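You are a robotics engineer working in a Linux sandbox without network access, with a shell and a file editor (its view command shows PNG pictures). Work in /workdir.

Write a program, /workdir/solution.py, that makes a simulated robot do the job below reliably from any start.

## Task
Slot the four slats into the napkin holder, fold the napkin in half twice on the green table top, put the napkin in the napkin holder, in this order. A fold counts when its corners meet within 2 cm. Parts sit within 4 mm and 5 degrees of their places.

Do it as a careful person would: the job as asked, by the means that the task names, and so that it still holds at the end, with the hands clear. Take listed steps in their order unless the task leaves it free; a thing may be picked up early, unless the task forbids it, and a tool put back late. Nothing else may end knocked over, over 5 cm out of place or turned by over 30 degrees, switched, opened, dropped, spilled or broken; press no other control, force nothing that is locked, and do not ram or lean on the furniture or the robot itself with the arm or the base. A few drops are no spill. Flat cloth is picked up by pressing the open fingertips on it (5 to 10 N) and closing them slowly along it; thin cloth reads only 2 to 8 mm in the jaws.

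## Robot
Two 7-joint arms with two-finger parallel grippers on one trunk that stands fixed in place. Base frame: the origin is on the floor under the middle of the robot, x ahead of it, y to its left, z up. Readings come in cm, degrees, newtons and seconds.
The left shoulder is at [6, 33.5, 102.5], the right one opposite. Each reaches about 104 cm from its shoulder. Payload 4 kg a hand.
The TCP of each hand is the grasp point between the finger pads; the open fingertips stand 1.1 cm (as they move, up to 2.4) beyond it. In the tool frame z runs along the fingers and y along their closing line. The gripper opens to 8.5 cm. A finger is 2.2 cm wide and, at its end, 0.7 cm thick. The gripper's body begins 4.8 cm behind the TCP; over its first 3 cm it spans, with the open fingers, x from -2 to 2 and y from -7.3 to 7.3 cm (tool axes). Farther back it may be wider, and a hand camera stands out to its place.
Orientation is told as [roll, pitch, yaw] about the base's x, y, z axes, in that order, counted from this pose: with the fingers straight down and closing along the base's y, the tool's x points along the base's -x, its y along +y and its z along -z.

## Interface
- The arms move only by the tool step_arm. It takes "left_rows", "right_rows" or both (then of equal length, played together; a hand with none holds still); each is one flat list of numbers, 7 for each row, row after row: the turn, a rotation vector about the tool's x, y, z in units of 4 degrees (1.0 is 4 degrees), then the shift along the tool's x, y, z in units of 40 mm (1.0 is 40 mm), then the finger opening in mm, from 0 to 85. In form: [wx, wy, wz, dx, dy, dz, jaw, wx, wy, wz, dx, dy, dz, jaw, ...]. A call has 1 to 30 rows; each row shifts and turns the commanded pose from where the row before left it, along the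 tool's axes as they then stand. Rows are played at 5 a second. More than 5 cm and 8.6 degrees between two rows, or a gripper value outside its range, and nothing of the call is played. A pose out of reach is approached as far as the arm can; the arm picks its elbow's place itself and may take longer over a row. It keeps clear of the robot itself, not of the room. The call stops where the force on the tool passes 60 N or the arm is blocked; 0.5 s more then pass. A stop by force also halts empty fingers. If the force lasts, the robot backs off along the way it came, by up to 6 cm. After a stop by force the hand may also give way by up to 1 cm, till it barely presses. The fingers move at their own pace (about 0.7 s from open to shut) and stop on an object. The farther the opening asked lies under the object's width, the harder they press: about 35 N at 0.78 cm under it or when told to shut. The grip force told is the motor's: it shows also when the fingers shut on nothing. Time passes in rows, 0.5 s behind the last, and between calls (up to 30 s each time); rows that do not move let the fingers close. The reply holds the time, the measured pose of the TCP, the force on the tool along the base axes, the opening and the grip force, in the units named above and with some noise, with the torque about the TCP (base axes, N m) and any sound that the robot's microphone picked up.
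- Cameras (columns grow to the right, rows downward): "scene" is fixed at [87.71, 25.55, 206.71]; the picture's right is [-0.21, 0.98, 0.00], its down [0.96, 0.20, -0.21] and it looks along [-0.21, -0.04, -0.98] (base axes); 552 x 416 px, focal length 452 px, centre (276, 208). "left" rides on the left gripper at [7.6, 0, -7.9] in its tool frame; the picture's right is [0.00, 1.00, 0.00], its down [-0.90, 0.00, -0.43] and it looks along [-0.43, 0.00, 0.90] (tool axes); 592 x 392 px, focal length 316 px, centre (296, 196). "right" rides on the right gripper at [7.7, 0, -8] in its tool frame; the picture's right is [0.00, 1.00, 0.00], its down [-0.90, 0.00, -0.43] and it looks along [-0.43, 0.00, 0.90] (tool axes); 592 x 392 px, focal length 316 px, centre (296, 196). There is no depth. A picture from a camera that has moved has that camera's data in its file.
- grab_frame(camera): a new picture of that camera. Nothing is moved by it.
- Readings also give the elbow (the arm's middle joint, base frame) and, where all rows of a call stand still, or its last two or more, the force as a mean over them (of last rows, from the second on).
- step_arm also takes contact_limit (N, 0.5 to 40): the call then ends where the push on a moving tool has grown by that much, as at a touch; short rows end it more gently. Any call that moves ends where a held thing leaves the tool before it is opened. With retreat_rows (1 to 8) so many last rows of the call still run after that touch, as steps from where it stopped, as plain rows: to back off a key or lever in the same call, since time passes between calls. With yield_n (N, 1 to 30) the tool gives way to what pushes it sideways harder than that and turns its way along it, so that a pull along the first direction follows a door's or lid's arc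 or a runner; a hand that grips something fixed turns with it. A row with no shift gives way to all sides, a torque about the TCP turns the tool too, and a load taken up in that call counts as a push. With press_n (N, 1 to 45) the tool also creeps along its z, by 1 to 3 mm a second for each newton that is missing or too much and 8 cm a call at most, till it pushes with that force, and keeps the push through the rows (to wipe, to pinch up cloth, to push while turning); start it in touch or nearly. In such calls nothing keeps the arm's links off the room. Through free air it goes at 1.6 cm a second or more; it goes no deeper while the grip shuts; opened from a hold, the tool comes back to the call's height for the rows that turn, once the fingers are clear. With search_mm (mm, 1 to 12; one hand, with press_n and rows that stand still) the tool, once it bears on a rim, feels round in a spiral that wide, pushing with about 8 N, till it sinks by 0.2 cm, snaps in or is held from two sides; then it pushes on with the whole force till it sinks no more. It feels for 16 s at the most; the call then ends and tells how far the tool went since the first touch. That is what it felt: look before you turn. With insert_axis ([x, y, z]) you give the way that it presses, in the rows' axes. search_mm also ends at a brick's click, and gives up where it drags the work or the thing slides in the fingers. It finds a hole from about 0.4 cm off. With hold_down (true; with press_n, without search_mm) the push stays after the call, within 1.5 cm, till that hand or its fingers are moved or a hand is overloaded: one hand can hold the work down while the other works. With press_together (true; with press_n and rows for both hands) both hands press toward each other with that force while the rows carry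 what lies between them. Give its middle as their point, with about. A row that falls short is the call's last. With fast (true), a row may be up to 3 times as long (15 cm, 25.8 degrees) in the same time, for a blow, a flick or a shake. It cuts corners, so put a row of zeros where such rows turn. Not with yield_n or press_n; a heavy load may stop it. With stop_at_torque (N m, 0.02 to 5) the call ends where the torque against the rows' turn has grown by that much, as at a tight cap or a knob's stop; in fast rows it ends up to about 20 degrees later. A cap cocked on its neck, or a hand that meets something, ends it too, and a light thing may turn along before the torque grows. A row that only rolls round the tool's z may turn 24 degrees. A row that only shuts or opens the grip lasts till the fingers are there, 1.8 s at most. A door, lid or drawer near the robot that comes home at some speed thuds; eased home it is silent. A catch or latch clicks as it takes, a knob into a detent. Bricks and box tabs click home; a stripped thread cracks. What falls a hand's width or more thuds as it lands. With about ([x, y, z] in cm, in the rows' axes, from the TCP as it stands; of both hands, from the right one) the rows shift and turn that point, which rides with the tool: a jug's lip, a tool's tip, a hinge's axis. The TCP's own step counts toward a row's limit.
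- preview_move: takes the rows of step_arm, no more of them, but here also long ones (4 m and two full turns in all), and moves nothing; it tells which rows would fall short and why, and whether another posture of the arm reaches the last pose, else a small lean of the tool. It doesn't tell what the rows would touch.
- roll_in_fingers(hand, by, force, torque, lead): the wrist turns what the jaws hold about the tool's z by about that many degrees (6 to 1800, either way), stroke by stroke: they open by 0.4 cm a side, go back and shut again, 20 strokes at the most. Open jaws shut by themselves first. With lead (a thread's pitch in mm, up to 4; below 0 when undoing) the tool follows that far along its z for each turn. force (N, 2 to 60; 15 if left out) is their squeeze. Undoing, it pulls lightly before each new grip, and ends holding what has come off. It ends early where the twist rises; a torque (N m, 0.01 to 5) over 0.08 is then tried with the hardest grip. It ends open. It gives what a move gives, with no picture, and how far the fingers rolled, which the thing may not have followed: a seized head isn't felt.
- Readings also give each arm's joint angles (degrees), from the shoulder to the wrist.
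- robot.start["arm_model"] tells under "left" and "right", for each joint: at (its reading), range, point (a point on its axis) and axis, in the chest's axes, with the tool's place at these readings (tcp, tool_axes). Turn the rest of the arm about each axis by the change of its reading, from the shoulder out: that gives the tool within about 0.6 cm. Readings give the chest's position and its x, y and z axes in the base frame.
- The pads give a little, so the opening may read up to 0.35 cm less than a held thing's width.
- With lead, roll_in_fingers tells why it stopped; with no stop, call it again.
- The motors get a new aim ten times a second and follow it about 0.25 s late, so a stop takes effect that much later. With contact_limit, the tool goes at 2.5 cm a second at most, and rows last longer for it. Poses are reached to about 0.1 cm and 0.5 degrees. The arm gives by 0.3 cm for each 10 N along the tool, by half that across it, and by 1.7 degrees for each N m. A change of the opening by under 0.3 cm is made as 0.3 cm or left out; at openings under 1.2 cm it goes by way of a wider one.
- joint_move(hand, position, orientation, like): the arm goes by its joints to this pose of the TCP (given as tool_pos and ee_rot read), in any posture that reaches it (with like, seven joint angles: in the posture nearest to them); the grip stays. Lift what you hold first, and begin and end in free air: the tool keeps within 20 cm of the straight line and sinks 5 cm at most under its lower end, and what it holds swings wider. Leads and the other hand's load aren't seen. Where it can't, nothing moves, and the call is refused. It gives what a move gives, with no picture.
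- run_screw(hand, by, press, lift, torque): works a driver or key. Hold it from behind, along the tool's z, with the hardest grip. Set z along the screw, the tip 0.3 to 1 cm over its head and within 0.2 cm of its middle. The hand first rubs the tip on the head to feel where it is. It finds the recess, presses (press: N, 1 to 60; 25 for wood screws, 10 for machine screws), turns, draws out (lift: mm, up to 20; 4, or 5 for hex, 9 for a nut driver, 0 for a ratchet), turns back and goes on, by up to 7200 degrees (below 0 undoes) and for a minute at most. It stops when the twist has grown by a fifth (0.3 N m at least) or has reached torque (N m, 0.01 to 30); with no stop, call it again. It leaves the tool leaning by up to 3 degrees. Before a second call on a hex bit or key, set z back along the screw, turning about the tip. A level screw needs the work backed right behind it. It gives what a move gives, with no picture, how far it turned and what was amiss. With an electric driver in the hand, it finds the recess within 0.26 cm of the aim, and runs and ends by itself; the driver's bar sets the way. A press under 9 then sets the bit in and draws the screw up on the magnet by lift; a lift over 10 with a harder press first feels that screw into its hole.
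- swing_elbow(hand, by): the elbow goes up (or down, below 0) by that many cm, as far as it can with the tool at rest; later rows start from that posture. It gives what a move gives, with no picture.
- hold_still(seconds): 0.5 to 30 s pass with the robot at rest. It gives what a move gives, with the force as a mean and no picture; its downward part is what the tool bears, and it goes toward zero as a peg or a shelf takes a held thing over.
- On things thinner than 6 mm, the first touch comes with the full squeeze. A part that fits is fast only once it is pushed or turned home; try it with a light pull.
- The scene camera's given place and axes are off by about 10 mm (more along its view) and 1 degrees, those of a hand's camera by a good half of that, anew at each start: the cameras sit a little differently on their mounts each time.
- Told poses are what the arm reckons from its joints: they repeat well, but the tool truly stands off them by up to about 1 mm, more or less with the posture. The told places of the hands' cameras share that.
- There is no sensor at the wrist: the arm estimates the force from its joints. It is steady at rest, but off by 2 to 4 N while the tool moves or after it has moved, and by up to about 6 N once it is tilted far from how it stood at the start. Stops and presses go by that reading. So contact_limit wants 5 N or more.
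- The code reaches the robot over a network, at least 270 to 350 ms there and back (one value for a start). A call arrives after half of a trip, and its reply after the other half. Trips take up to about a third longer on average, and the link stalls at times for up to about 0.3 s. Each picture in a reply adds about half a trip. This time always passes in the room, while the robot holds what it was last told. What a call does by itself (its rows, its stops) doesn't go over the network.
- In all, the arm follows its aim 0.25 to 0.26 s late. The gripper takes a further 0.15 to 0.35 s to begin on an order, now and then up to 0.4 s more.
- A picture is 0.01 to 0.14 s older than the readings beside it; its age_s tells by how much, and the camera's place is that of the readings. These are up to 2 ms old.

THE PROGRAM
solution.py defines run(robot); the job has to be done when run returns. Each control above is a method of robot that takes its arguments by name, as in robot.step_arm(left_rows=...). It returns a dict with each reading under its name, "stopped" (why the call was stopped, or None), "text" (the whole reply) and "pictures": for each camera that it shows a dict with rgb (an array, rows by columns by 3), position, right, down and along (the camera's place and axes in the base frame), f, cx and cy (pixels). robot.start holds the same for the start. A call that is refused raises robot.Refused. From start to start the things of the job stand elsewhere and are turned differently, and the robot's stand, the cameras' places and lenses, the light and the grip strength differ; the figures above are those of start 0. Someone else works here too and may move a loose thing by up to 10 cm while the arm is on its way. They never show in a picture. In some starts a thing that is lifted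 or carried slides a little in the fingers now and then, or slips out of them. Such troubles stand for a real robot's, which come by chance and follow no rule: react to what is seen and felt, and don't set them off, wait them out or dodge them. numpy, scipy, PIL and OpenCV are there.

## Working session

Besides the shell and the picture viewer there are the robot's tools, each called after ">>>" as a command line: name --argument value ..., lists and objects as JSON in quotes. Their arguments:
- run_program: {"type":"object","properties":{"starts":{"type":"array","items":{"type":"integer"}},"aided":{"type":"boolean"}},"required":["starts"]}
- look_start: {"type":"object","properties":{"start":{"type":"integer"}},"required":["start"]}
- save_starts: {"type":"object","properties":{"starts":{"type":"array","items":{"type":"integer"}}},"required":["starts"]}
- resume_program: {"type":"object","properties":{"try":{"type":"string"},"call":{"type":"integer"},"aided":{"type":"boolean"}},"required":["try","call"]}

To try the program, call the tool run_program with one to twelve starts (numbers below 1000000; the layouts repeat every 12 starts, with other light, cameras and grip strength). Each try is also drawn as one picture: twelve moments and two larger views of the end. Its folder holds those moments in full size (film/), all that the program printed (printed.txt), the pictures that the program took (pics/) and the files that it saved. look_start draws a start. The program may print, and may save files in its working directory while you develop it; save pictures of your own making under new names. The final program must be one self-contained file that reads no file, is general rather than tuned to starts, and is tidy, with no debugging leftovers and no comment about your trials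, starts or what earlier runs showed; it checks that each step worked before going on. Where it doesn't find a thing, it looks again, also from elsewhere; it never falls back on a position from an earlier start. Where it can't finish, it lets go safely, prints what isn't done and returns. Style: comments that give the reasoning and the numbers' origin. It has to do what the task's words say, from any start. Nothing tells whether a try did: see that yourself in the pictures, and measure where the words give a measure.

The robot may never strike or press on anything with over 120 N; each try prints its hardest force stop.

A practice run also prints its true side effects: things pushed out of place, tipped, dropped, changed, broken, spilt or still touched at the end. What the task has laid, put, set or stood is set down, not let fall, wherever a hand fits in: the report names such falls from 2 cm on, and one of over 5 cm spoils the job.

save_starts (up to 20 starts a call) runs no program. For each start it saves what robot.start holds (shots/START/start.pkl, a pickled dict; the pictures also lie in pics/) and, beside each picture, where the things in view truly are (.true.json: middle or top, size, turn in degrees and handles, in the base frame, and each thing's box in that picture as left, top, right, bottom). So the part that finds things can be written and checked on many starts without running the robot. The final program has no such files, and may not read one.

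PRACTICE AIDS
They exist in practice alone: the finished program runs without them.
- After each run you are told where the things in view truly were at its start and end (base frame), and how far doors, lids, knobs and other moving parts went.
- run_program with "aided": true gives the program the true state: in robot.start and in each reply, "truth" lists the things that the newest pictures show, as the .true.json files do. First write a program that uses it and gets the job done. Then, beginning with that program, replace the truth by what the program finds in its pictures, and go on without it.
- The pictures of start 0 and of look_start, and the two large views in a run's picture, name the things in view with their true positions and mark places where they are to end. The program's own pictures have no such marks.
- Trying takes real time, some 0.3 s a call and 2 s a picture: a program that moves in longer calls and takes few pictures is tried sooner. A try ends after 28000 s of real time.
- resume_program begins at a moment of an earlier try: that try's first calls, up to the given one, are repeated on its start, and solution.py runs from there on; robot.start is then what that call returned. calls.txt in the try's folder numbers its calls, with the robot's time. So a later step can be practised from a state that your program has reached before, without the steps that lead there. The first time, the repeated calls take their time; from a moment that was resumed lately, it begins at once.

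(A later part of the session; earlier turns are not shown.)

```bash
cd /workdir; sed -n 230,441p src/d_slats.py; cat src/y_run.py
```

```text
        slat = fit(slat, [view], freedom, (10, 6, 4, 3, 2))
        if slat.support[0] < 0.4 or filled_share(slat, [view]) < 0.85:
            raise Mishap("the slat is no longer where it was")
        bench.go({hand: [grip.tool(raised(slat, by, back), opening) for by in (6.0, 4.0, 3.7, 3.7)]})
        if not arms.move(hand, grip.tool(slat, opening), step=0.8, contact_limit=9):
            self.blocked.append(grip.tool(slat)[0])
            raise Mishap("the fingers met something")
        thickness = 4.0 if opening > 3 else 0.9
        arms.grip([hand], thickness + 0.4, 0, 0)
        if not thickness - 0.45 < arms.width(hand) < thickness + 0.3:
            raise Mishap("the slat is not in the fingers")
        # The pads centre the slat and turn it square to themselves; along them it stays as it lay.
        found = Grip.between(arms.pose(hand), slat)
        closing = np.abs(grip.axes[:, 1]).round()
        turn = Rotation.from_matrix(found.axes @ grip.axes.T).as_rotvec(degrees=True)
        self.grips[hand] = Grip(found.place * (1 - closing), turn_by(turn * closing) @ grip.axes)
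        return self.grips[hand]

    def take(self, hand, grip, slat, opening):
        bench = self.bench
        bench.rest(OTHER[hand])
        if self.arms.pose(hand)[0][2] < bench.level + 13:
            bench.rise([hand], 6)
        grip = self.close_on(hand, grip, slat, opening, [0.4, 0.2, 0.15, 1, 1, 1])
        bench.rise([hand], max(3.5, bench.level + self.CARRY - slat.lowest()))
        self.check_held(hand)
        return grip

    def check_held(self, hand):
        if self.arms.width(hand) < 0.45:
            raise Mishap("the slat slipped out")

    def carry(self, hand, grip, goal):
        """Over everything on the table, and bowed away from its near edge, beyond which a slat could not be saved."""
        bench, arms = self.bench, self.arms
        start, end, way = arms.pose(hand), grip.tool(goal), []
        count = int(max(apart(start[0], end[0]) / 3.6, abs(arms.angles(hand, *start) - arms.angles(hand, *end)).sum() / 7)) + 2
        for share in np.linspace(0, 1, count + 1)[1:]:
            place, axes = arms.between(hand, start, end, share)
            bow = min(1.0, 4 * share, 4 - 4 * share) * max(0.0, 14 - bench.inside_rim(place))
            place = place + bench.table.axes[:, 0] * bow * min(1.0, apart(start[0], end[0]) / 30)
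            place = place + UP * max(0.0, bench.level + self.CARRY - grip.slat((place, axes)).lowest()) * (share < 1)
            inward = unit(azimuth_of(arms.shoulder[hand] - place))
            way.append((place + inward * max(0.0, arms.posture(hand, place, axes)[0] - 72.6), axes))
        whole = arms.follow({hand: way}, 4.6)
        self.check_held(hand)
        if not whole:
            raise Mishap("the slat could not be carried there")

    def seat(self, hand, grip, side, way):
        """The slots taper by 2 mm on each side, but lengthwise there is 1 mm of play and no lead-in. So the near end
        goes in first, 3 mm short of its post; it is slid up to the post, which puts the far end right, and the far end
        is then lowered."""
        bench, arms = self.bench, self.arms
        self.carry(hand, grip, raised(bench.holder.slot(side).flipped(way, 1), bench.level + self.CARRY - bench.holder.place[2]))
        view = bench.look(hand)
        self.check_held(hand)
        expected = grip.slat(view.tool())
        held = fit(expected, [view], [0.4, 0.1, 0.3, 0, 1, 0.3], (14, 9, 5, 3, 2))
        # A slat that sinks or turns in the fingers stays on the line of sight. Only its thickness in the picture tells
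        # of that, to about 0.8 cm.
        slid = fit(held, [view], [2, 0.1, 2, 0, 15, 0.5], (5, 4, 3, 3, 2))
        runs_on = view.shows(view.red, held.world([10.0, 0, 2.0]))  # past its far end and out of the picture
        if (runs_on or held.support[0] < 0.25 or apart(held.place, expected.place) > 1
                or slid.lowest() < expected.lowest() - 1.3):
            self.grips[hand] = Grip.between(view.tool(), slid)
            raise Mishap("the slat has slid in the fingers")
        hidden = grow(view.cover([held]) | view.dark, 1)
        holder = fit(bench.holder, [view], [0.12, 0.12, 0, 0, 0, 0.15], (4, 3, 2), hidden=hidden)
        if holder.support[0] < 0.35:
            raise Mishap("the holder is no longer where it was")
        seen, slot = Grip.between(view.tool(), held), holder.slot(side).flipped(way, 1)

        def pose(short, height, pitch):
            """The near lower corner so far from the slot's end and above its floor."""
            axes = slot.axes @ turn_by([0, -pitch, 0])
            corner = slot.world([short - Holder.SLOT_END, 0, height - 2.0])
            return seen.tool(Slat(corner + axes @ [9.65, 0, 2.0], axes))

        bench.go({hand: [pose(0.4, 5.0, 7), pose(0.4, 4.0, 7)]}, 1.5)
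        # The end's face leans over the post by 1.1 cm x tan(pitch); 1 mm more makes sure of the touch.
        way_in = [pose(0.4, 2.1, 7)] * 2 + [pose(0.02 * pitch - 0.1, 2.1, pitch) for pitch in (7, 7, 5.5, 4, 2.5, 1, 0)]
        arms.move(hand, *way_in, pose(0.0, -0.5, 0), step=0.45, contact_limit=9)
        self.check_held(hand)
        if arms.pose(hand)[0][2] - pose(0, 0, 0)[0][2] > 1.0:
            raise Mishap("the slat does not go in")
        self.release(hand)

    def release(self, hand):
        self.arms.grip([hand], *(self.arms.width(hand) + more for more in (0.6, 1.5, 1.5)))
        self.bench.rise([hand], 4)
        self.bench.rise([hand], 6, 6.0)

    def stand(self, hand, grip, place):
        self.carry(hand, grip, raised(place, self.CARRY))
        self.arms.move(hand, grip.tool(raised(place, 2.2)), step=2.0)
        # A push levels a slat that has turned in the fingers.
        self.arms.move(hand, grip.tool(raised(place, -0.4)), step=0.45, contact_limit=8)
        self.release(hand)

    def fetch_holder(self):
        """Takes the holder by a seated slat and slides it within reach, by as little of the 5 cm and 30 degrees that
        count as out of place as will do."""
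        bench, holder = self.bench, self.bench.holder
        inward = [holder.axes.T @ unit(azimuth_of(shoulder - holder.place)) for shoulder in self.arms.shoulder.values()]
        changes = [np.r_[way * shift, 0, 0, turn] for way in inward for shift in range(14) for turn in range(-24, 25, 4)]
        for change in sorted(changes, key=lambda c: (np.linalg.norm(c[:3]) / 5) ** 4 + (c[5] / 30) ** 4):
            if not self.within_reach(holder.moved(change), 1.6):
                continue
            for tilt, hand, k, way in itertools.product(self.TILTS, HANDS, bench.seated, (1, -1)):
                grip = Grip.by_faces(tilt)
                slats = [holder.moved(change * share).slot(k).flipped(way, 1) for share in np.linspace(0, 1, 9)]
                if self.reaches(hand, grip, slats[0]) and self.reaches(hand, grip, slats[-1]):
                    self.drag(hand, grip, slats)
                    bench.holder = holder.moved(change)
                    return hand
        raise GiveUp("the holder stands out of reach")

    def drag(self, hand, grip, slats):
        self.bench.rest(OTHER[hand])
        grip = self.close_on(hand, grip, slats[0], 2.0, [0.1, 0.1, 0.05, 0, 0, 0.5])
        self.arms.move(hand, *map(grip.tool, slats[1:]), step=0.5, contact_limit=20)
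        self.release(hand)

    def turn_up(self, hand, grip, slat, opening, places):
        """A slat that lies on its face is lifted by its edges and rolled by 45 degrees; the other hand, leaning 45
        degrees the other way, takes it by its faces."""
        bench, arms, taker = self.bench, self.arms, OTHER[hand]
        grips = sorted((Grip.by_faces(t) for t in self.TILTS if t > 22), key=lambda g: not self.slots_for(taker, g))
        # Both arms reach best midway between the shoulders; 12 cm up, the leaning hands clear a filled holder.
        middle = (arms.shoulder["left"] + arms.shoulder["right"]) / 2
        meetings = sorted(bench.table_cells(12.0, -15.0, 3.0).reshape(-1, 3), key=lambda p: apart(p, middle + [62, 12, 0]))
        for second, meeting, turn in itertools.product(grips, meetings[:40], (0, 15, -15)):
            offered = Slat(meeting, turn_z(turn) @ turn_by([90 - 45 * SIDE[hand], 0, 0]))
            taken = offered.flipped(1, SIDE[hand])
            if (self.reaches(hand, grip, offered, offered.axes[:, 1], 2.5)
                    and self.reaches(taker, second, taken, 2 * taken.axes[:, 2], 2.5)):
                break
        else:
            raise GiveUp("there is no room to turn a slat upright")
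        grip = self.take(hand, grip, slat, opening)
        self.carry(hand, grip, offered)
        taken = grip.slat(arms.pose(hand)).flipped(1, SIDE[hand])
        bench.go({taker: [second.tool(raised(taken, 13, taken.axes[:, 2]), 6.5)]})
        self.check_held(hand)
        second = self.close_on(taker, second, taken, 2.6, [0.5, 0.5, 0.1, 1, 0.5, 5])
        place, axes = arms.pose(hand)
        arms.grip([hand], 4.8, 5.8, 5.8)
        bench.go({hand: [(place + offered.axes[:, 1] * by, axes) for by in (2.5, 6.5)]}, 2.0)
        bench.rest(hand)
        sides = self.slots_for(taker, second)
        if sides:
            self.seat(taker, second, *sides[0])
            return taker
        return self.set_down(taker, places)

    def shift(self, slat, others):
        """Where no finger fits beside the slat, a fingertip pressed on it draws it to where one does."""
        bench, arms = self.bench, self.arms
        hand = bench.nearer_hand(slat.place)

        def gain(shift):
            """Room to take the slat, and to the other things; its middle has to stay 5 cm inside the rim."""
            return (bool(self.edge_grip(raised(slat, 1, shift), others))
                    + self.clearance(slat.world(Slat.body) + shift + 0.3 * UP, others)
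                    + min(0.0, bench.inside_rim(slat.place + shift) - 5))

        shift = max((unit(azimuth) * by for by in (2.5, 5) for azimuth in range(0, 360, 30)), key=gain)
        top = slat.world(Slat.body)[np.abs(Slat.body[:, 0]) < 1]
        top = top[top[:, 2] > top[:, 2].max() - 0.3].mean(0) + 0.2 * UP
        outward = azimuth_of(top - arms.shoulder[hand])
        for tilt in range(0, 50, 5):
            axes = join_axes(outward, *unit(outward)[:2] * tilt)
            place = top - axes[:, 2] * tip_reach(0) + UP * 1.1 * abs(axes[2, 0])
            if min(arms.margin(hand, place + p, axes) for p in (shift, 8 * UP)) > 1:
                break
        bench.rest(OTHER[hand])
        bench.go({hand: [(place + 8 * UP, axes, 0), (place + 1.5 * UP, axes, 0)]})
        arms.move(hand, (place - 0.8 * UP, axes), step=0.45, contact_limit=6)
        arms.move(hand, (arms.pose(hand)[0] + shift, axes), step=0.5, press_n=5)
        bench.rise([hand], 10)

    def let_go(self):
        """After a mishap: the hands come up, and a slat still held is set down on clear table."""
        bench, arms = self.bench, self.arms
        for hand in HANDS:
            height = arms.pose(hand)[0][2] - bench.level
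            if height < 11:
                bench.rise([hand], 12 - height, 0 if arms.holds(hand) else max(arms.jaw[hand], 1.6))
        for hand in sorted(HANDS, key=arms.holds):
            for _ in range(3):
                try:
                    if arms.holds(hand):
                        self.set_down(hand, self.free_places())
                    bench.rest(hand)
                    break
                except Mishap:
                    bench.rise([hand], bench.level + 24 - arms.pose(hand)[0][2])
                    arms.reset_posture(hand)
            if arms.holds(hand):
                raise GiveUp("a slat cannot be set down")

    def set_down(self, hand, places):
        """Sets the slat down as it is held, upright or flat, on the first of the places that needs no wide turn."""
        grip = self.grips[hand]
        if self.arms.width(hand) > 3:
            places = [Slat(p.place - 1.55 * UP, p.axes @ turn_by([90, 0, 0])) for p in places]
        now = grip.slat(self.arms.pose(hand)).axes[:, 0]
        for place in sorted(places, key=lambda p: p.axes[:, 0] @ now < 0.4):
            if self.reaches(hand, grip, place):
                return self.stand(hand, grip, place)
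        raise Mishap("there is no room to set a slat down")


# ---------------------------------------------------------------- the job

def run(robot):
    bench, folding = Bench(robot), None
    try:
        bench.calibrate()
        Slatting(bench).run()
        folding = Folding(bench)
        folding.run()
    except (GiveUp, Mishap) as reason:
        print(f"Not done ({reason}): {4 - len(bench.seated)} of the 4 slats, {2 - (folding.folds if folding else 0)} "
              "of the 2 folds, and putting the napkin in the holder.")
    try:
        bench.let_go()
        bench.rest(*HANDS)
    except Mishap as reason:
        print(f"Not done ({reason}): drawing the hands back.")
```

```bash
cd /workdir; cat dev/ss.sh dev/drop.py dev/var1.py dev/z_dev.py dev/pk.py dev/lg.sh; ls runs | tail -20
```

```text
#!/bin/bash
# slat-stage summary: ss.sh GLOB
for d in /workdir/runs/$1; do echo "== ${d##*/}"; grep -E '!!|DROP|> (seat|stand|turn_up|shift|drag|fetch_holder)|Error|##' $d/log.txt | grep -v 'changed by' | sed -E 's/^ *([0-9]+) +[0-9.]+ +/\1 /; s/> (seat|stand|turn_up|shift|drag|fetch_holder).*/\1/; s/mv .*## stopped in row ([0-9]+) [^:]*: (.{22}).*/[r\1 \2]/; s/!! Mishap (the )?/!/; s/ \[[a-z_]+:[0-9]+.*, ([a-z_]+):[0-9]+, ([a-z_]+):[0-9]+\]/ @\1/' | tr '\n' ';' | cut -c1-${2:-1500}; echo; done

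# forced drops: mostly just after the lift, over the rack
_carry = Slatting.carry; _D = {'n': 0, 'rng': None}
def _dcarry(s, hand, grip, goal):
    if _D['rng'] is None: _D['rng'] = np.random.default_rng([SEED, _S.get('L', 0)])
    rng = _D['rng']
    if s.arms.width(hand) < 2 and _D['n'] < DROPS and rng.random() < (1, 0.5, 0.5, 0.5)[_D['n']] * (0.5 if _D['n'] == 0 and len(s.bench.seated) < 2 else 1):
        _D['n'] += 1; play = s.arms.play
        def p2(rows, **o):
            r = rows[hand]; u = rng.random()
            k = int(rng.integers(0, 5)) if u < EARLY else len(r) - int(rng.integers(0, 6)) if u < EARLY + LATE else int(len(r) * rng.random())
            k = max(0, min(k, len(r) - 1))
            for row in r[k:]: row[6] = 16.0
            rows[hand] = r[:k + 2]; log('DROP', k, len(r)); play(rows, **o); s.arms.play = play
            s.arms.grip([hand], 0, 0); return False
        s.arms.play = p2
    return _carry(s, hand, grip, goal)
Slatting.carry = _dcarry
_trace(Slatting, 'drag', 'fetch_holder')
def _nofold(s): s.search(); s.bench.look('scene')
if not NAPKIN: Folding.run = _nofold
SLATS = True
PEEK = False
VARIANT = {}
SEED, DROPS, EARLY, LATE, NAPKIN = 2, 3, 0.6, 0.25, False

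# ================= DEV ONLY
import pickle as _pk, time as _tm, traceback as _tb, functools as _ft, os as _os
_LOG = open('log.txt', 'w'); _REC = open('rec.pkl', 'wb'); _S = {'n': 0, 't': 0, 'depth': 0, 'truth': None}
def _fmt(x):
    if isinstance(x, Holder): return f"H{x.place.round(2).tolist()} y{azimuth_of(x.axes[:,0]):.2f} s{None if x.support is None else x.support.round(2).tolist()}"
    if isinstance(x, Slat): return f"S{x.place.round(2).tolist()} y{azimuth_of(x.axes[:,0]):.1f} p{math.degrees(math.asin(np.clip(x.axes[2,0],-1,1))):.1f} r{math.degrees(math.atan2(x.axes[2,1],x.axes[2,2])):.1f} s{None if x.support is None else x.support.round(2).tolist()}"
    if isinstance(x, Grip): return f"G{x.place.round(2).tolist()}{split_axes(x.axes).round(1).tolist()}"
    if isinstance(x, View): return 'view'
    if isinstance(x, np.ndarray): return str(x.round(2).tolist()) if x.size <= 24 else f'arr{x.shape}'
    if isinstance(x, (float, np.floating)): return f'{x:.2f}'
    if isinstance(x, dict): return '{' + ', '.join(f'{k}:{_fmt(v)}' for k, v in x.items()) + '}'
    if isinstance(x, (list, tuple)): return '[' + ', '.join(map(_fmt, x[:6])) + (f' ..{len(x)}' if len(x) > 6 else '') + ']'
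    if hasattr(x, 'brief'): return x.brief()
    return str(x)[:90] if not str(x).startswith('<') else type(x).__name__
def log(*a):
    _LOG.write(f"{_S['n']:4d} {_S['t']:6.1f} " + '  ' * _S['depth'] + ' '.join(x if isinstance(x, str) else _fmt(x) for x in a) + '\n'); _LOG.flush()
def _trace(owner, *names):
    for name in names:
        f = owner[name] if isinstance(owner, dict) else getattr(owner, name)
        def make(f, name):
            def g(*a, **k):
                args = a if isinstance(owner, dict) else a[1:]
                log('>', name, *args, *([k] if k else [])); _S['depth'] += 1; t = _tm.process_time()
                try: r = f(*a, **k)
                finally: _S['depth'] -= 1
                if r is not None or _tm.process_time() - t > 1: log('<', name, r, f'cpu{_tm.process_time()-t:.1f}')
                return r
            return g
        if isinstance(owner, dict): owner[name] = make(f, name)
        else: setattr(owner, name, make(f, name))
def _init(s, *a):
    Exception.__init__(s, *a); log('!!', type(s).__name__, *a, [f'{f.name}:{f.lineno}' for f in _tb.extract_stack()[:-1] if f.name != 'g'][-4:])
Mishap.__init__ = GiveUp.__init__ = _init
_fit = fit
def fit(thing, views, freedom, *a, **k):
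    r = _fit(thing, views, freedom, *a, **k)
    who = _tb.extract_stack()[-2].name
    if who in ('close_on', 'seat', 'calibrate', 'inspect_holder'): log('fit', r, 'd', thing.local(r.place))
    return r
def _truth(T):
    out = []
    for t in T:
        if t['name'] == 'napkin': out.append(f"N{t['own_corners']} top{t['top_z']}")
        elif 'centre' in t and t['name'] in ('side slat', 'napkin holder', 'slotted block') and _S.get('all', 1): out.append(f"{t['name'][:2]}{t['centre']}{t['yaw']}/{t['tilt']}")
    return ' '.join(out).replace(', ', ',')
class _Proxy:
    def __init__(s, robot):
        s._r = robot; s.Refused = robot.Refused
        s.start = robot.start; s._rec('start', {}, robot.start)
    def _rec(s, name, k, r):
        q = dict(r); q['pictures'] = {c: dict(p, rgb=cv2.imencode('.png', np.asarray(p['rgb']))[1] if name == 'start' else None) for c, p in (r.get('pictures') or {}).items()}
        _pk.dump((name, k, q), _REC); _REC.flush()
        if r.get('truth'): _S['truth'] = r['truth']
    def __getattr__(s, name):
        f = getattr(s._r, name)
        def g(**k):
            r = f(**k); _S['n'] += 1; _S['t'] = r.get('time', _S['t']); s._rec(name, k, r)
            if name == 'grab_frame': log('pic', k['camera'], _truth(r.get('truth') or []))
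            elif name == 'step_arm':
                hs = [h for h in HANDS if h + '_rows' in k]
                def pose(h):
                    R = Rotation.from_euler('xyz', r[h + '_ee_rot'], degrees=True).as_matrix() @ np.diag([-1., 1, -1])
                    return f"{h[0]}{r[h+'_tool_pos']}{split_axes(R).round().astype(int).tolist()} F{r[h+'_contact_force']} w{r[h+'_width']} j{np.round(r[h+'_joint angles'][4:]).astype(int).tolist()}".replace(', ', ',')
                extra = [l for l in r['text'].split('\n') if 'stops so far' not in l and not l.startswith(('time', 'left_', 'right_', 'chest', 'left joints', 'right joints'))]
                log('mv', len(k[hs[0] + '_rows']) // 7, *[pose(h) for h in hs], *[f'{a}={v}' for a, v in k.items() if 'rows' not in a], *[('## ' + l[:200]) for l in extra if l.strip()])
            elif name != 'hold_still': log('@@', name, k, r['text'][:0])
            return r
        return g
_trace(globals(), 'find_slats')
_trace(Bench, 'search_holder', 'calibrate', 'inspect_holder')
_trace(Slatting, 'loose_spots', 'handle', 'take', 'close_on', 'carry', 'seat', 'stand', 'turn_up', 'shift', 'let_go', 'set_down')
_run = run
def run(robot):
    try: _run(_Proxy(robot))
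    except Exception:
        log(_tb.format_exc()); print(_tb.format_exc()[-600:])
    log('end')
"""pk.py run:call[:x0,y0,x1,y1] ... -> z.png (pictures by call number), -cN columns, -wN width"""
import sys,glob,re,cv2,numpy as np
cols,W=3,480; ims=[]
for a in sys.argv[1:]:
    if a.startswith('-c'): cols=int(a[2:]); continue
    if a.startswith('-w'): W=int(a[2:]); continue
    p=a.split(':'); d=glob.glob('/workdir/runs/'+p[0].replace('/','_start'))[0]
    fs=[f for f in sorted(glob.glob(d+'/pics/*.png'),key=lambda f:int(f.split('/')[-1].split('_')[0])) if not f.split('/')[-1].startswith('000')]
    calls=[int(l.split()[0]) for l in open(d+'/log.txt') if re.search(r'^ *\d+ +[\d.]+ +pic ',l)]
    for c in p[1].split(','):
        im=cv2.imread(fs[calls.index(int(c))])
        if len(p)>2: x0,y0,x1,y1=map(int,p[2].split(',')); im=im[y0:y1,x0:x1]
        im=cv2.resize(im,(W,W*2//3),interpolation=cv2.INTER_CUBIC if im.shape[1]<W else cv2.INTER_AREA); cv2.putText(im,f'{p[0]}:{c}',(3,12),0,.4,(255,255,255)); ims.append(im)
while len(ims)%cols: ims.append(ims[0]*0)
cv2.imwrite('/workdir/z.png',np.clip(np.vstack([np.hstack(ims[i:i+cols]) for i in range(0,len(ims),cols)])*1.15,0,255).astype(np.uint8))
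#!/bin/bash
# lg.sh RUN from to [width] [exclude]
awk -v a=$2 -v b=$3 '$1>=a && $1<=b' /workdir/runs/$1/log.txt | grep -v -E "${5:-pic |fit S.*s\[0.0\]}" | sed -E 's/ sNone//g; s/ +/ /g; s/## stopped in row ([0-9]+) \([a-z]+ hand\): the force on the tool changed.*/TOUCH\1/; s/ cpu0\..//' | cut -c1-${4:-170}
039_start40
039_start41
039_start42
039_start43
039_start44
039_start45
039_start46
039_start47
040_start37
040_start48
040_start50
040_start51
040_start52
040_start53
040_start54
040_start55
040_start56
040_start57
040_start58
040_start59
```

```bash
cd /workdir; dev/ss.sh '040_*' 1300
```

```text
== 040_start37
53 seat;83 seat;112 seat;112 DROP 1 31;114 !slat slipped out @carry;131 turn_up;150 seat;150 DROP 4 25;152 !slat slipped out @carry;170 turn_up;190 seat;190 DROP 3 25;192 !slat slipped out @carry;209 turn_up;229 seat;259 seat;

== 040_start48
54 seat;54 DROP 2 29;56 !slat slipped out @carry;75 !slat is no longer where it was @take;99 seat;99 DROP 24 28;101 !slat slipped out @carry;117 shift;137 shift;157 shift;177 shift;197 shift;217 shift;237 shift;257 shift;278 shift;298 shift;317 shift;320 mv 5 r[98.0,-7.98,77.31][16,44,12] F[0.6,1.3,2.4] w0.0 j[-7,40,1] press_n=5 ## right hand out of reach, approached as far as the arm can: row 2 (row 2: joint 4 at its end (1 is at the shoulder); short by 0.0 cm and 0.0 degrees);335 shift;337 !a pose lies out of reach @move;353 shift;355 !a pose lies out of reach @move;371 shift;373 !a pose lies out of reach @move;389 shift;391 !a pose lies out of reach @move;407 shift;409 !a pose lies out of reach @move;425 shift;427 mv 6 r[97.93,-7.88,77.3][15,44,12] F[2.1,0.0,2.5] w0.0 j[51,39,-4] contact_limit=6 ## right hand out of reach, approached as far as the arm can: row 5 (row 5: joint 4 at its end (1 is at the shoulder); short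 by 0.5 cm and 0.0 degrees);427 !a pose lies out of reach @move;443 shift;445 !a pose lies out of reach @move;462 shift;464 !a pose lies out of reach @move;481 shift;483 mv 4 r[98.06,-7.74,77.95][16,44,12] F[1.1,0.8,-0.3] w0.0 j[46,41,0] contact_limit=6 ## right hand out of reach, approached as far as the arm can: row 3 (row 3: joint 4 at its end (1 is at the shou

== 040_start50
52 seat;81 seat;111 seat;111 DROP 21 22;113 !slat slipped out @carry;136 seat;165 stand;165 DROP 3 11;166 mv 5 l[65.65,38.3,88.27][73,9,28] F[-2.3,-1.1,-1.6] w1.61 j[10,52,-84] ## heard: thud;167 !slat slipped out @carry;184 turn_up;202 seat;

== 040_start51
52 seat;52 DROP 3 38;54 !slat slipped out @carry;76 !slat is not in the fingers @take;100 seat;100 DROP 2 38;102 !slat slipped out @carry;125 seat;126 [r29 the held thing left th];128 !slat slipped out @carry;145 turn_up;163 seat;187 turn_up;195 [r28 the held thing left th];196 !slat slipped out @carry;213 turn_up;231 seat;260 seat;260 DROP 3 38;261 mv 5 l[66.65,51.36,89.57][34,12,19] F[1.2,0.1,-0.3] w1.56 j[26,47,-42] ## heard: thud;262 !slat slipped out @carry;279 turn_up;297 seat;322 turn_up;341 seat;

== 040_start52
54 seat;84 seat;115 seat;115 DROP 12 21;116 mv 14 l[63.49,4.4,88.19][-70,9,-24] F[2.7,-0.6,0.4] w1.56 j[-49,53,85] ## heard: thud;117 !slat slipped out @carry;142 seat;174 stand;204 seat;204 DROP 4 15;206 !slat slipped out @carry;222 turn_up;241 seat;241 DROP 10 11;243 !slat slipped out @carry;

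== 040_start53
52 seat;81 seat;111 seat;111 DROP 23 26;112 mv 25 l[64.4,-16.77,88.44][6,29,2] F[0.7,0.0,-2.1] w1.6 j[-19,59,-46] ## heard: thud;113 !slat slipped out @carry;136 seat;136 DROP 2 3;138 !slat slipped out @carry;154 turn_up;173 seat;202 seat;

== 040_start54
52 seat;82 seat;82 DROP 2 20;83 mv 4 l[63.45,43.48,88.68][93,-3,26] F[-0.3,0.5,0.5] w1.6 j[-14,67,-80] ## heard: thud;84 !slat slipped out @carry;107 seat;107 DROP 4 20;109 !slat slipped out @carry;126 turn_up;144 seat;144 DROP 1 22;146 !slat slipped out @carry;201 seat;234 turn_up;252 seat;319 !a slat is missing @run;378 !a slat is missing @run;437 !a slat is missing @run;496 !a slat is missing @run;555 !a slat is missing @run;614 !a slat is missing @run;673 !a slat is missing @run;732 !a slat is missing @run;791 !a slat is missing @run;850 !a slat is missing @run;909 !a slat is missing @run;968 !a slat is missing @run;1027 !a slat is missing @run;1086 !a slat is missing @run;1145 !a slat is missing @run;1204 !a slat is missing @run;1263 !a slat is missing @run;1322 !a slat is missing @run;1381 !a slat is missing @run;1440 !a slat is missing @run;1499 !a slat is missing @run;1558 !a slat is missing @run;1617 !a slat is missing @run;1676 !a slat is missing @run;1677 !! GiveUp a slat is missing [run:1738, run:1653, str, run:893];

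== 040_start55
54 seat;54 DROP 19 21;56 !slat slipped out @carry;78 seat;78 DROP 3 4;80 !slat slipped out @carry;102 seat;102 DROP 2 38;104 !slat slipped out @carry;127 seat;151 turn_up;157 !slat is not in the fingers @take;179 !fingers met something @take;199 !slat is no longer where it was @take;216 shift;239 !slat is no longer where it was @take;260 !fingers met something @take;280 !slat is no longer where it was @take;297 shift;318 shift;341 !slat is no longer where it was @take;362 !fingers met something @take;386 seat;409 turn_up;427 seat;

== 040_start56
52 seat;52 DROP 0 18;54 !slat slipped out @carry;77 seat;105 seat;105 DROP 0 34;106 mv 2 l[72.45,49.44,88.6][58,11,24] F[1.1,1.3,0.0] w1.57 j[3,52,-54] ## heard: thud;107 !slat slipped out @carry;123 turn_up;141 seat;141 DROP 28 29;143 !slat slipped out @carry;160 shift;181 shift;202 shift;223 shift;244 shift;265 shift;286 shift;307 shift;328 shift;349 shift;370 shift;391 shift;412 shift;433 shift;454 shift;475 shift;496 shift;517 shift;538 shift;559 shift;580 shift;601 shift;622 shift;643 shift;664 shift;685 shift;689 !! GiveUp the slat slipped out [run:1738, run:1653, str, run:893];

== 040_start57
53 seat;82 seat;82 DROP 0 38;84 !slat slipped out @carry;107 seat;107 DROP 3 37;109 !slat slipped out @carry;131 !slat is not in the fingers @take;155 seat;179 turn_up;185 !slat is not in the fingers @take;187 stand;187 DROP 0 16;189 !slat slipped out @carry;208 turn_up;226 stand;255 seat;279 turn_up;297 stand;325 seat;328 !holder is no longer where it was @handle;329 stand;357 seat;360 !holder is no longer where it was @handle;361 stand;389 seat;392 !holder is no longer where it was @handle;393 stand;421 seat;424 !holder is no longer where it was @handle;425 stand;454 seat;457 !holder is no longer where it was @handle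;458 stand;486 seat;489 !holder is no longer where it was @handle;490 stand;518 seat;521 !holder is no longer where it was @handle;522 stand;551 seat;554 !holder is no longer where it was @handle;555 stand;583 seat;586 !holder is no longer where it was @handle;587 stand;616 seat;619 !holder is no longer where it was @handle;620 stand;648 seat;651 !holder is no longer where it was @handle;652 stand;681 seat;684 !holder is no longer where it was @handle;685 stand;713 seat;716 !holder is no longer where it was @handle;717 stand;745 seat;748 !holder is no longer where it was @handle;749 stand;778 seat;781 !holder is no longer where it was @handle;782 stand;810 seat;813 

== 040_start58
52 seat;82 seat;82 DROP 2 23;84 !slat slipped out @carry;107 seat;107 DROP 17 23;109 !slat slipped out @carry;124 turn_up;128 mv 4 r[64.45,-4.2,87.71][179,-14,0] F[1.0,0.4,-1.1] w5.62 j[47,112,152] ## right hand out of reach, approached as far as the arm can: row 1 (row 1: joint 4 at its end (1 is at the shoulder); short by 0.5 cm and 1.0 degrees);128 !a move was cut short @close_on;145 turn_up;165 seat;165 DROP 4 11;167 !slat slipped out @carry;183 turn_up;203 seat;226 turn_up;246 seat;276 stand;306 seat;

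== 040_start59
52 seat;52 DROP 0 37;54 !slat slipped out @carry;78 seat;78 DROP 1 18;80 !slat slipped out @carry;104 seat;104 DROP 18 19;106 !slat slipped out @carry;129 seat;158 seat;181 turn_up;184 !slat is no longer where it was @take;202 shift;223 shift;256 turn_up;262 !slat is not in the fingers @take;264 stand;289 !slat is no longer where it was @take;310 !slat is no longer where it was @take;330 !slat is no longer where it was @take;350 !slat is no longer where it was @take;371 !slat is no longer where it was @take;391 !slat is no longer where it was @take;411 !slat is no longer where it was @take;432 !slat is no longer where it was @take;452 !slat is no longer where it was @take;472 !slat is no longer where it was @take;493 !slat is no longer where it was @take;513 !slat is no longer where it was @take;533 !slat is no longer where it was @take;554 !slat is no longer where it was @take;574 !slat is no longer where it was @take;594 !slat is no longer where it was @take;615 !slat is no longer where it was @take;635 !slat is no longer where it was @take;655 !slat is no longer where it was @take;676 !slat is no longer where it was @take;696 !slat is no longer where it was @take;698 !! GiveUp the slat is no longer where it was [run:1738, run:1653, str, run:893];
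```

```bash
cd /workdir; dev/lg.sh 040_start48 99 160 210 'fit S.*s\[0.0\]' | head -90
```

```text
 99 229.8 mv 5 l[68.42,50.9,88.02][54,17,24] F[0.0,1.1,1.4] w0.88 j[-4,34,-43]
 99 229.8 < take G[0.25, 0.0, 2.08][0.0, 29.9, 0.0]
 99 229.8 > seat left G[0.25, 0.0, 2.08][0.0, 29.9, 0.0] 0 -1
 99 229.8 > carry left G[0.25, 0.0, 2.08][0.0, 29.9, 0.0] S[76.43, -7.3, 85.96] y-73.2 p-0.0 r-0.0
 99 229.8 DROP 24 28
 100 236.3 mv 26 l[75.91,-3.34,88.51][-64,9,-25] F[-1.9,-0.1,0.5] w1.6 j[-4,65,45]
 101 237.9 mv 2 l[75.9,-3.34,88.51][-64,9,-25] F[-1.9,0.0,0.4] w0.0 j[-4,65,45]
 101 237.9 !! Mishap the slat slipped out [seat:1104, _dcarry:1798, carry:1095, check_held:1080]
 101 237.9 > let_go
 102 242.4 mv 18 l[39.17,55.63,99.52][50,0,0] F[0.5,-0.3,-0.3] w8.52 j[-5,67,-10]
 102 242.4 > inspect_holder None
 103 246.8 mv 14 r[64.37,-7.58,100.52][-54,15,-20] F[-0.4,-0.5,-2.1] w8.52 j[-2,83,-78]
 105 248.1 pic right na[66.6,-10.3,76.1]-163.0/0 si[61.4,49.2,77.5]-126.0/41 si[62.8,54.7,76.6]-126.0/0 si[65.8,52.7,76.6]-126.0/9 si[84.0,0.2,74.5]116.0/90 N[[50.9,42.3,74.1],[50.2,10.0,74.1],[82.5,8.7,74.0],[
 105 248.1 fit H[66.43, -10.33, 74.96] y16.82 s[0.93] d [0.01, -0.01, 0.0]
 105 248.1 fit H[66.43, -10.33, 74.96] y16.82 s[0.93] d [0.0, -0.0, 0.0]
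 105 248.1 < inspect_holder view
 106 248.1 pic scene na[66.6,-10.3,76.1]-163.0/0 si[61.4,49.2,77.5]-126.0/41 si[62.8,54.7,76.6]-126.0/0 si[65.8,52.7,76.6]-126.0/9 si[84.0,0.2,74.5]116.0/90 N[[50.9,42.3,74.1],[50.2,10.0,74.1],[82.5,8.7,74.0],[
 106 248.1 > loose_spots [view, view]
 106 248.1 < loose_spots [[83.47, 0.47, 75.96], [61.77, 51.98, 75.96]]
 107 253.6 mv 14 r[39.19,-55.54,99.42][-50,0,0] F[1.1,-1.4,-1.5] w8.52 j[-12,68,-2]
 108 259.7 mv 23 l[74.14,-4.78,93.65][-104,24,0] F[-1.3,-0.9,-0.5] w8.52 j[29,67,61]
 110 261.0 pic left na[66.6,-10.3,76.1]-163.0/0 si[61.4,49.2,77.5]-126.0/41 si[62.8,54.7,76.6]-126.0/0 si[65.8,52.7,76.6]-126.0/9 si[84.0,0.2,74.5]116.0/90 N[[50.9,42.3,74.1],[50.2,10.0,74.1],[82.5,8.7,74.0],[8
 111 267.7 mv 23 l[80.81,10.78,93.74][57,17,-17] F[-1.5,2.2,-1.2] w8.52 j[-12,66,-66]
 113 269.0 pic left na[66.6,-10.3,76.1]-163.0/0 si[61.4,49.2,77.5]-126.0/41 si[62.8,54.7,76.6]-126.0/0 si[65.8,52.7,76.6]-126.0/9 si[84.0,0.2,74.5]116.0/90 N[[50.9,42.3,74.1],[50.2,10.0,74.1],[82.5,8.7,74.0],[8
 114 272.7 mv 11 l[80.01,1.0,96.56][-8,25,-4] F[-1.3,2.1,-0.8] w8.52 j[9,67,-20]
 116 274.0 pic left na[66.6,-10.3,76.1]-163.0/0 si[61.4,49.2,77.5]-126.0/41 si[62.8,54.7,76.6]-126.0/0 si[65.8,52.7,76.6]-126.0/9 si[84.0,0.2,74.5]116.0/90 N[[50.9,42.3,74.1],[50.2,10.0,74.1],[82.5,8.7,74.0],[8
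 116 274.0 > find_slats [view, view, view] [83.47, 0.47, 75.96] 73.96 []
 116 274.0 < find_slats [S[84.0, 0.28, 74.36] y116.4 p0.6 r90.0 s[1.0, 1.0, 1.0]] cpu1.8
 116 274.0 > handle [S[84.0, 0.28, 74.36] y116.4 p0.6 r90.0 s[1.0, 1.0, 1.0]] [H[66.43, -10.33, 74.96] y16.82 s[0.93]]
 117 274.0 pic scene na[66.6,-10.3,76.1]-163.0/0 si[61.4,49.2,77.5]-126.0/41 si[62.8,54.7,76.6]-126.0/0 si[65.8,52.7,76.6]-126.0/9 si[84.0,0.2,74.5]116.0/90 N[[50.9,42.3,74.1],[50.2,10.0,74.1],[82.5,8.7,74.0],[
 117 274.0 > shift S[84.0, 0.28, 74.36] y116.4 p0.6 r-90.0 [H[66.43, -10.33, 74.96] y16.82 s[0.93]]
 118 279.4 mv 5 l[82.9,0.73,78.93][-23,28,-12] F[-1.6,1.3,-0.5] w0.0 j[8,36,-4]
 119 281.7 mv 6 l[83.0,0.66,77.46][-23,28,-12] F[-1.7,0.2,1.1] w0.0 j[8,36,-4] contact_limit=6 TOUCH6
 120 283.5 mv 5 l[85.37,0.63,77.42][-23,28,-12] F[-3.9,0.3,2.7] w0.0 j[8,42,-1] press_n=5
 121 285.5 mv 5 l[85.47,0.68,87.38][-23,27,-12] F[-2.0,0.5,-0.4] w0.0 j[7,54,0]
 121 285.5 > inspect_holder None
 122 290.9 mv 19 l[38.91,55.32,99.44][50,0,0] F[0.4,-0.6,1.8] w8.52 j[-4,66,-12]
 123 294.5 mv 14 r[64.42,-7.5,100.44][-54,15,-21] F[-0.4,-1.8,0.7] w8.52 j[-1,83,-79]
 125 295.9 pic right na[66.6,-10.3,76.1]-163.0/0 si[61.4,49.2,77.5]-126.0/41 si[62.8,54.7,76.6]-126.0/0 si[65.8,52.7,76.6]-126.0/9 si[86.3,0.2,74.4]122.0/90 N[[50.9,42.2,74.1],[50.5,9.8,74.1],[82.8,9.3,74.1],[8
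 125 295.9 fit H[66.42, -10.33, 74.96] y16.81 s[0.94] d [-0.01, 0.0, 0.0]
 125 295.9 fit H[66.42, -10.33, 74.96] y16.81 s[0.94] d [0.0, 0.0, 0.0]
 125 295.9 < inspect_holder view
 126 295.9 pic scene na[66.6,-10.3,76.1]-163.0/0 si[61.4,49.2,77.5]-126.0/41 si[62.8,54.7,76.6]-126.0/0 si[65.8,52.7,76.6]-126.0/9 si[86.3,0.2,74.4]122.0/90 N[[50.9,42.2,74.1],[50.5,9.8,74.1],[82.8,9.3,74.1],[8
 126 295.9 > loose_spots [view, view]
 126 295.9 < loose_spots [[85.73, 0.34, 75.96], [61.77, 51.98, 75.96]]
 127 300.5 mv 14 r[38.82,-55.44,99.62][-50,0,0] F[0.4,-1.0,1.1] w8.52 j[-12,68,-2]
 128 306.5 mv 22 l[75.54,-4.93,93.34][-89,30,-1] F[-3.9,2.3,-0.6] w8.52 j[34,57,41]
 130 307.8 pic left na[66.6,-10.3,76.1]-163.0/0 si[61.4,49.2,77.5]-126.0/41 si[62.8,54.7,76.6]-126.0/0 si[65.8,52.7,76.6]-126.0/9 si[86.3,0.2,74.4]122.0/90 N[[50.9,42.2,74.1],[50.5,9.8,74.1],[82.8,9.3,74.1],[83
 131 313.9 mv 20 l[82.47,11.18,93.38][44,22,-21] F[-2.0,2.7,-0.6] w8.52 j[-8,54,-51]
 133 315.2 pic left na[66.6,-10.3,76.1]-163.0/0 si[61.4,49.2,77.5]-126.0/41 si[62.8,54.7,76.6]-126.0/0 si[65.8,52.7,76.6]-126.0/9 si[86.3,0.2,74.4]122.0/90 N[[50.9,42.2,74.1],[50.5,9.8,74.1],[82.8,9.3,74.1],[83
 134 318.3 mv 9 l[80.98,1.34,96.1][-7,29,-4] F[-0.4,1.4,0.3] w8.52 j[14,58,-23]
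 136 319.6 pic left na[66.6,-10.3,76.1]-163.0/0 si[61.4,49.2,77.5]-126.0/41 si[62.8,54.7,76.6]-126.0/0 si[65.8,52.7,76.6]-126.0/9 si[86.3,0.2,74.4]122.0/90 N[[50.9,42.2,74.1],[50.5,9.8,74.1],[82.8,9.3,74.1],[83
 136 319.6 > find_slats [view, view, view] [85.73, 0.34, 75.96] 73.96 []
 136 319.6 < find_slats [S[86.29, 0.28, 74.37] y122.4 p0.2 r90.0 s[0.76, 0.98, 1.0]] cpu1.7
 136 319.6 > handle [S[86.29, 0.28, 74.37] y122.4 p0.2 r90.0 s[0.76, 0.98, 1.0]] [H[66.42, -10.33, 74.96] y16.81 s[0.94]]
 137 319.6 pic scene na[66.6,-10.3,76.1]-163.0/0 si[61.4,49.2,77.5]-126.0/41 si[62.8,54.7,76.6]-126.0/0 si[65.8,52.7,76.6]-126.0/9 si[86.3,0.2,74.4]122.0/90 N[[50.9,42.2,74.1],[50.5,9.8,74.1],[82.8,9.3,74.1],[8
 137 319.6 > shift S[86.29, 0.28, 74.37] y122.4 p0.2 r-90.0 [H[66.42, -10.33, 74.96] y16.81 s[0.94]]
 138 325.1 mv 6 l[85.01,0.85,78.87][-22,32,-13] F[-1.7,1.1,-0.1] w0.0 j[15,30,-7]
 139 326.9 mv 5 l[85.22,0.67,77.4][-22,33,-14] F[-2.3,1.2,5.5] w0.0 j[15,28,-8] contact_limit=6
 140 328.6 mv 5 l[87.33,0.81,77.41][-23,32,-13] F[-3.8,1.7,2.3] w0.0 j[14,34,-5] press_n=5
 141 330.4 mv 5 l[87.27,0.83,87.05][-23,32,-13] F[-0.9,0.1,-1.1] w0.0 j[13,45,-4]
 141 330.4 > inspect_holder None
 142 335.8 mv 19 l[39.18,55.49,99.57][50,0,0] F[-0.8,0.4,-0.3] w8.52 j[-2,66,-14]
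 143 339.5 mv 14 r[64.46,-7.62,100.52][-54,15,-21] F[-0.9,-1.7,-1.1] w8.52 j[-1,83,-79]
 145 340.8 pic right na[66.6,-10.3,76.1]-163.0/0 si[61.4,49.2,77.5]-126.0/41 si[62.8,54.7,76.6]-126.0/0 si[65.8,52.7,76.6]-126.0/9 si[88.6,0.2,74.4]120.0/90 N[[50.9,42.2,74.1],[50.5,9.8,74.1],[82.7,9.1,74.1],[8
 145 340.8 fit H[66.42, -10.32, 74.96] y16.82 s[0.93] d [0.01, 0.02, 0.0]
 145 340.8 fit H[66.42, -10.32, 74.96] y16.82 s[0.93] d [-0.0, 0.0, 0.0]
 145 340.8 < inspect_holder view
 146 340.8 pic scene na[66.6,-10.3,76.1]-163.0/0 si[61.4,49.2,77.5]-126.0/41 si[62.8,54.7,76.6]-126.0/0 si[65.8,52.7,76.6]-126.0/9 si[88.6,0.2,74.4]120.0/90 N[[50.9,42.2,74.1],[50.5,9.8,74.1],[82.7,9.1,74.1],[8
 146 340.8 > loose_spots [view, view]
 146 340.8 < loose_spots [[88.01, 0.37, 75.96], [61.77, 51.98, 75.96]]
 147 345.4 mv 14 r[39.05,-55.5,99.57][-50,0,0] F[-0.2,-0.7,-1.3] w8.52 j[-12,68,-2]
 148 350.7 mv 22 l[77.8,-5.11,93.17][-89,30,-1] F[-0.6,0.5,0.9] w8.52 j[38,62,43]
 150 352.0 pic left na[66.6,-10.3,76.1]-163.0/0 si[61.4,49.2,77.5]-126.0/41 si[62.8,54.7,76.6]-126.0/0 si[65.8,52.7,76.6]-126.0/9 si[88.6,0.2,74.4]120.0/90 N[[50.9,42.2,74.1],[50.5,9.8,74.1],[82.7,9.1,74.1],[83
 151 358.1 mv 20 l[84.55,11.31,93.37][45,22,-21] F[-3.7,2.1,1.7] w8.52 j[0,59,-55]
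 153 359.4 pic left na[66.6,-10.3,76.1]-163.0/0 si[61.4,49.2,77.5]-126.0/41 si[62.8,54.7,76.6]-126.0/0 si[65.8,52.7,76.6]-126.0/9 si[88.6,0.2,74.4]120.0/90 N[[50.9,42.2,74.1],[50.5,9.8,74.1],[82.7,9.1,74.1],[83
 154 362.9 mv 10 l[83.41,2.2,96.24][-22,27,-11] F[-1.0,1.3,-0.9] w8.52 j[18,61,-5]
 156 364.2 pic left na[66.6,-10.3,76.1]-163.0/0 si[61.4,49.2,77.5]-126.0/41 si[62.8,54.7,76.6]-126.0/0 si[65.8,52.7,76.6]-126.0/9 si[88.6,0.2,74.4]120.0/90 N[[50.9,42.2,74.1],[50.5,9.8,74.1],[82.7,9.1,74.1],[83
 156 364.2 > find_slats [view, view, view] [88.01, 0.37, 75.96] 73.96 []
 156 364.2 < find_slats [S[88.57, 0.32, 74.35] y120.3 p0.2 r90.0 s[1.0, 1.0, 1.0]] cpu1.7
 156 364.2 > handle [S[88.57, 0.32, 74.35] y120.3 p0.2 r90.0 s[1.0, 1.0, 1.0]] [H[66.42, -10.32, 74.96] y16.82 s[0.93]]
 157 364.2 pic scene na[66.6,-10.3,76.1]-163.0/0 si[61.4,49.2,77.5]-126.0/41 si[62.8,54.7,76.6]-126.0/0 si[65.8,52.7,76.6]-126.0/9 si[88.6,0.2,74.4]120.0/90 N[[50.9,42.2,74.1],[50.5,9.8,74.1],[82.7,9.1,74.1],[8
 157 364.2 > shift S[88.57, 0.32, 74.35] y120.3 p0.2 r-90.0 [H[66.42, -10.32, 74.96] y16.82 s[0.93]]
 158 369.6 mv 5 l[87.28,0.82,78.87][-22,32,-13] F[-3.1,2.3,0.0] w0.0 j[22,36,-9]
 159 371.8 mv 5 l[87.39,0.89,77.39][-22,33,-13] F[-2.1,1.0,1.6] w0.0 j[22,35,-9] contact_limit=6 TOUCH5
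 160 373.6 mv 5 l[89.76,0.87,77.41][-22,32,-13] F[-2.4,1.2,0.1] w0.0 j[21,42,-4] press_n=5
```

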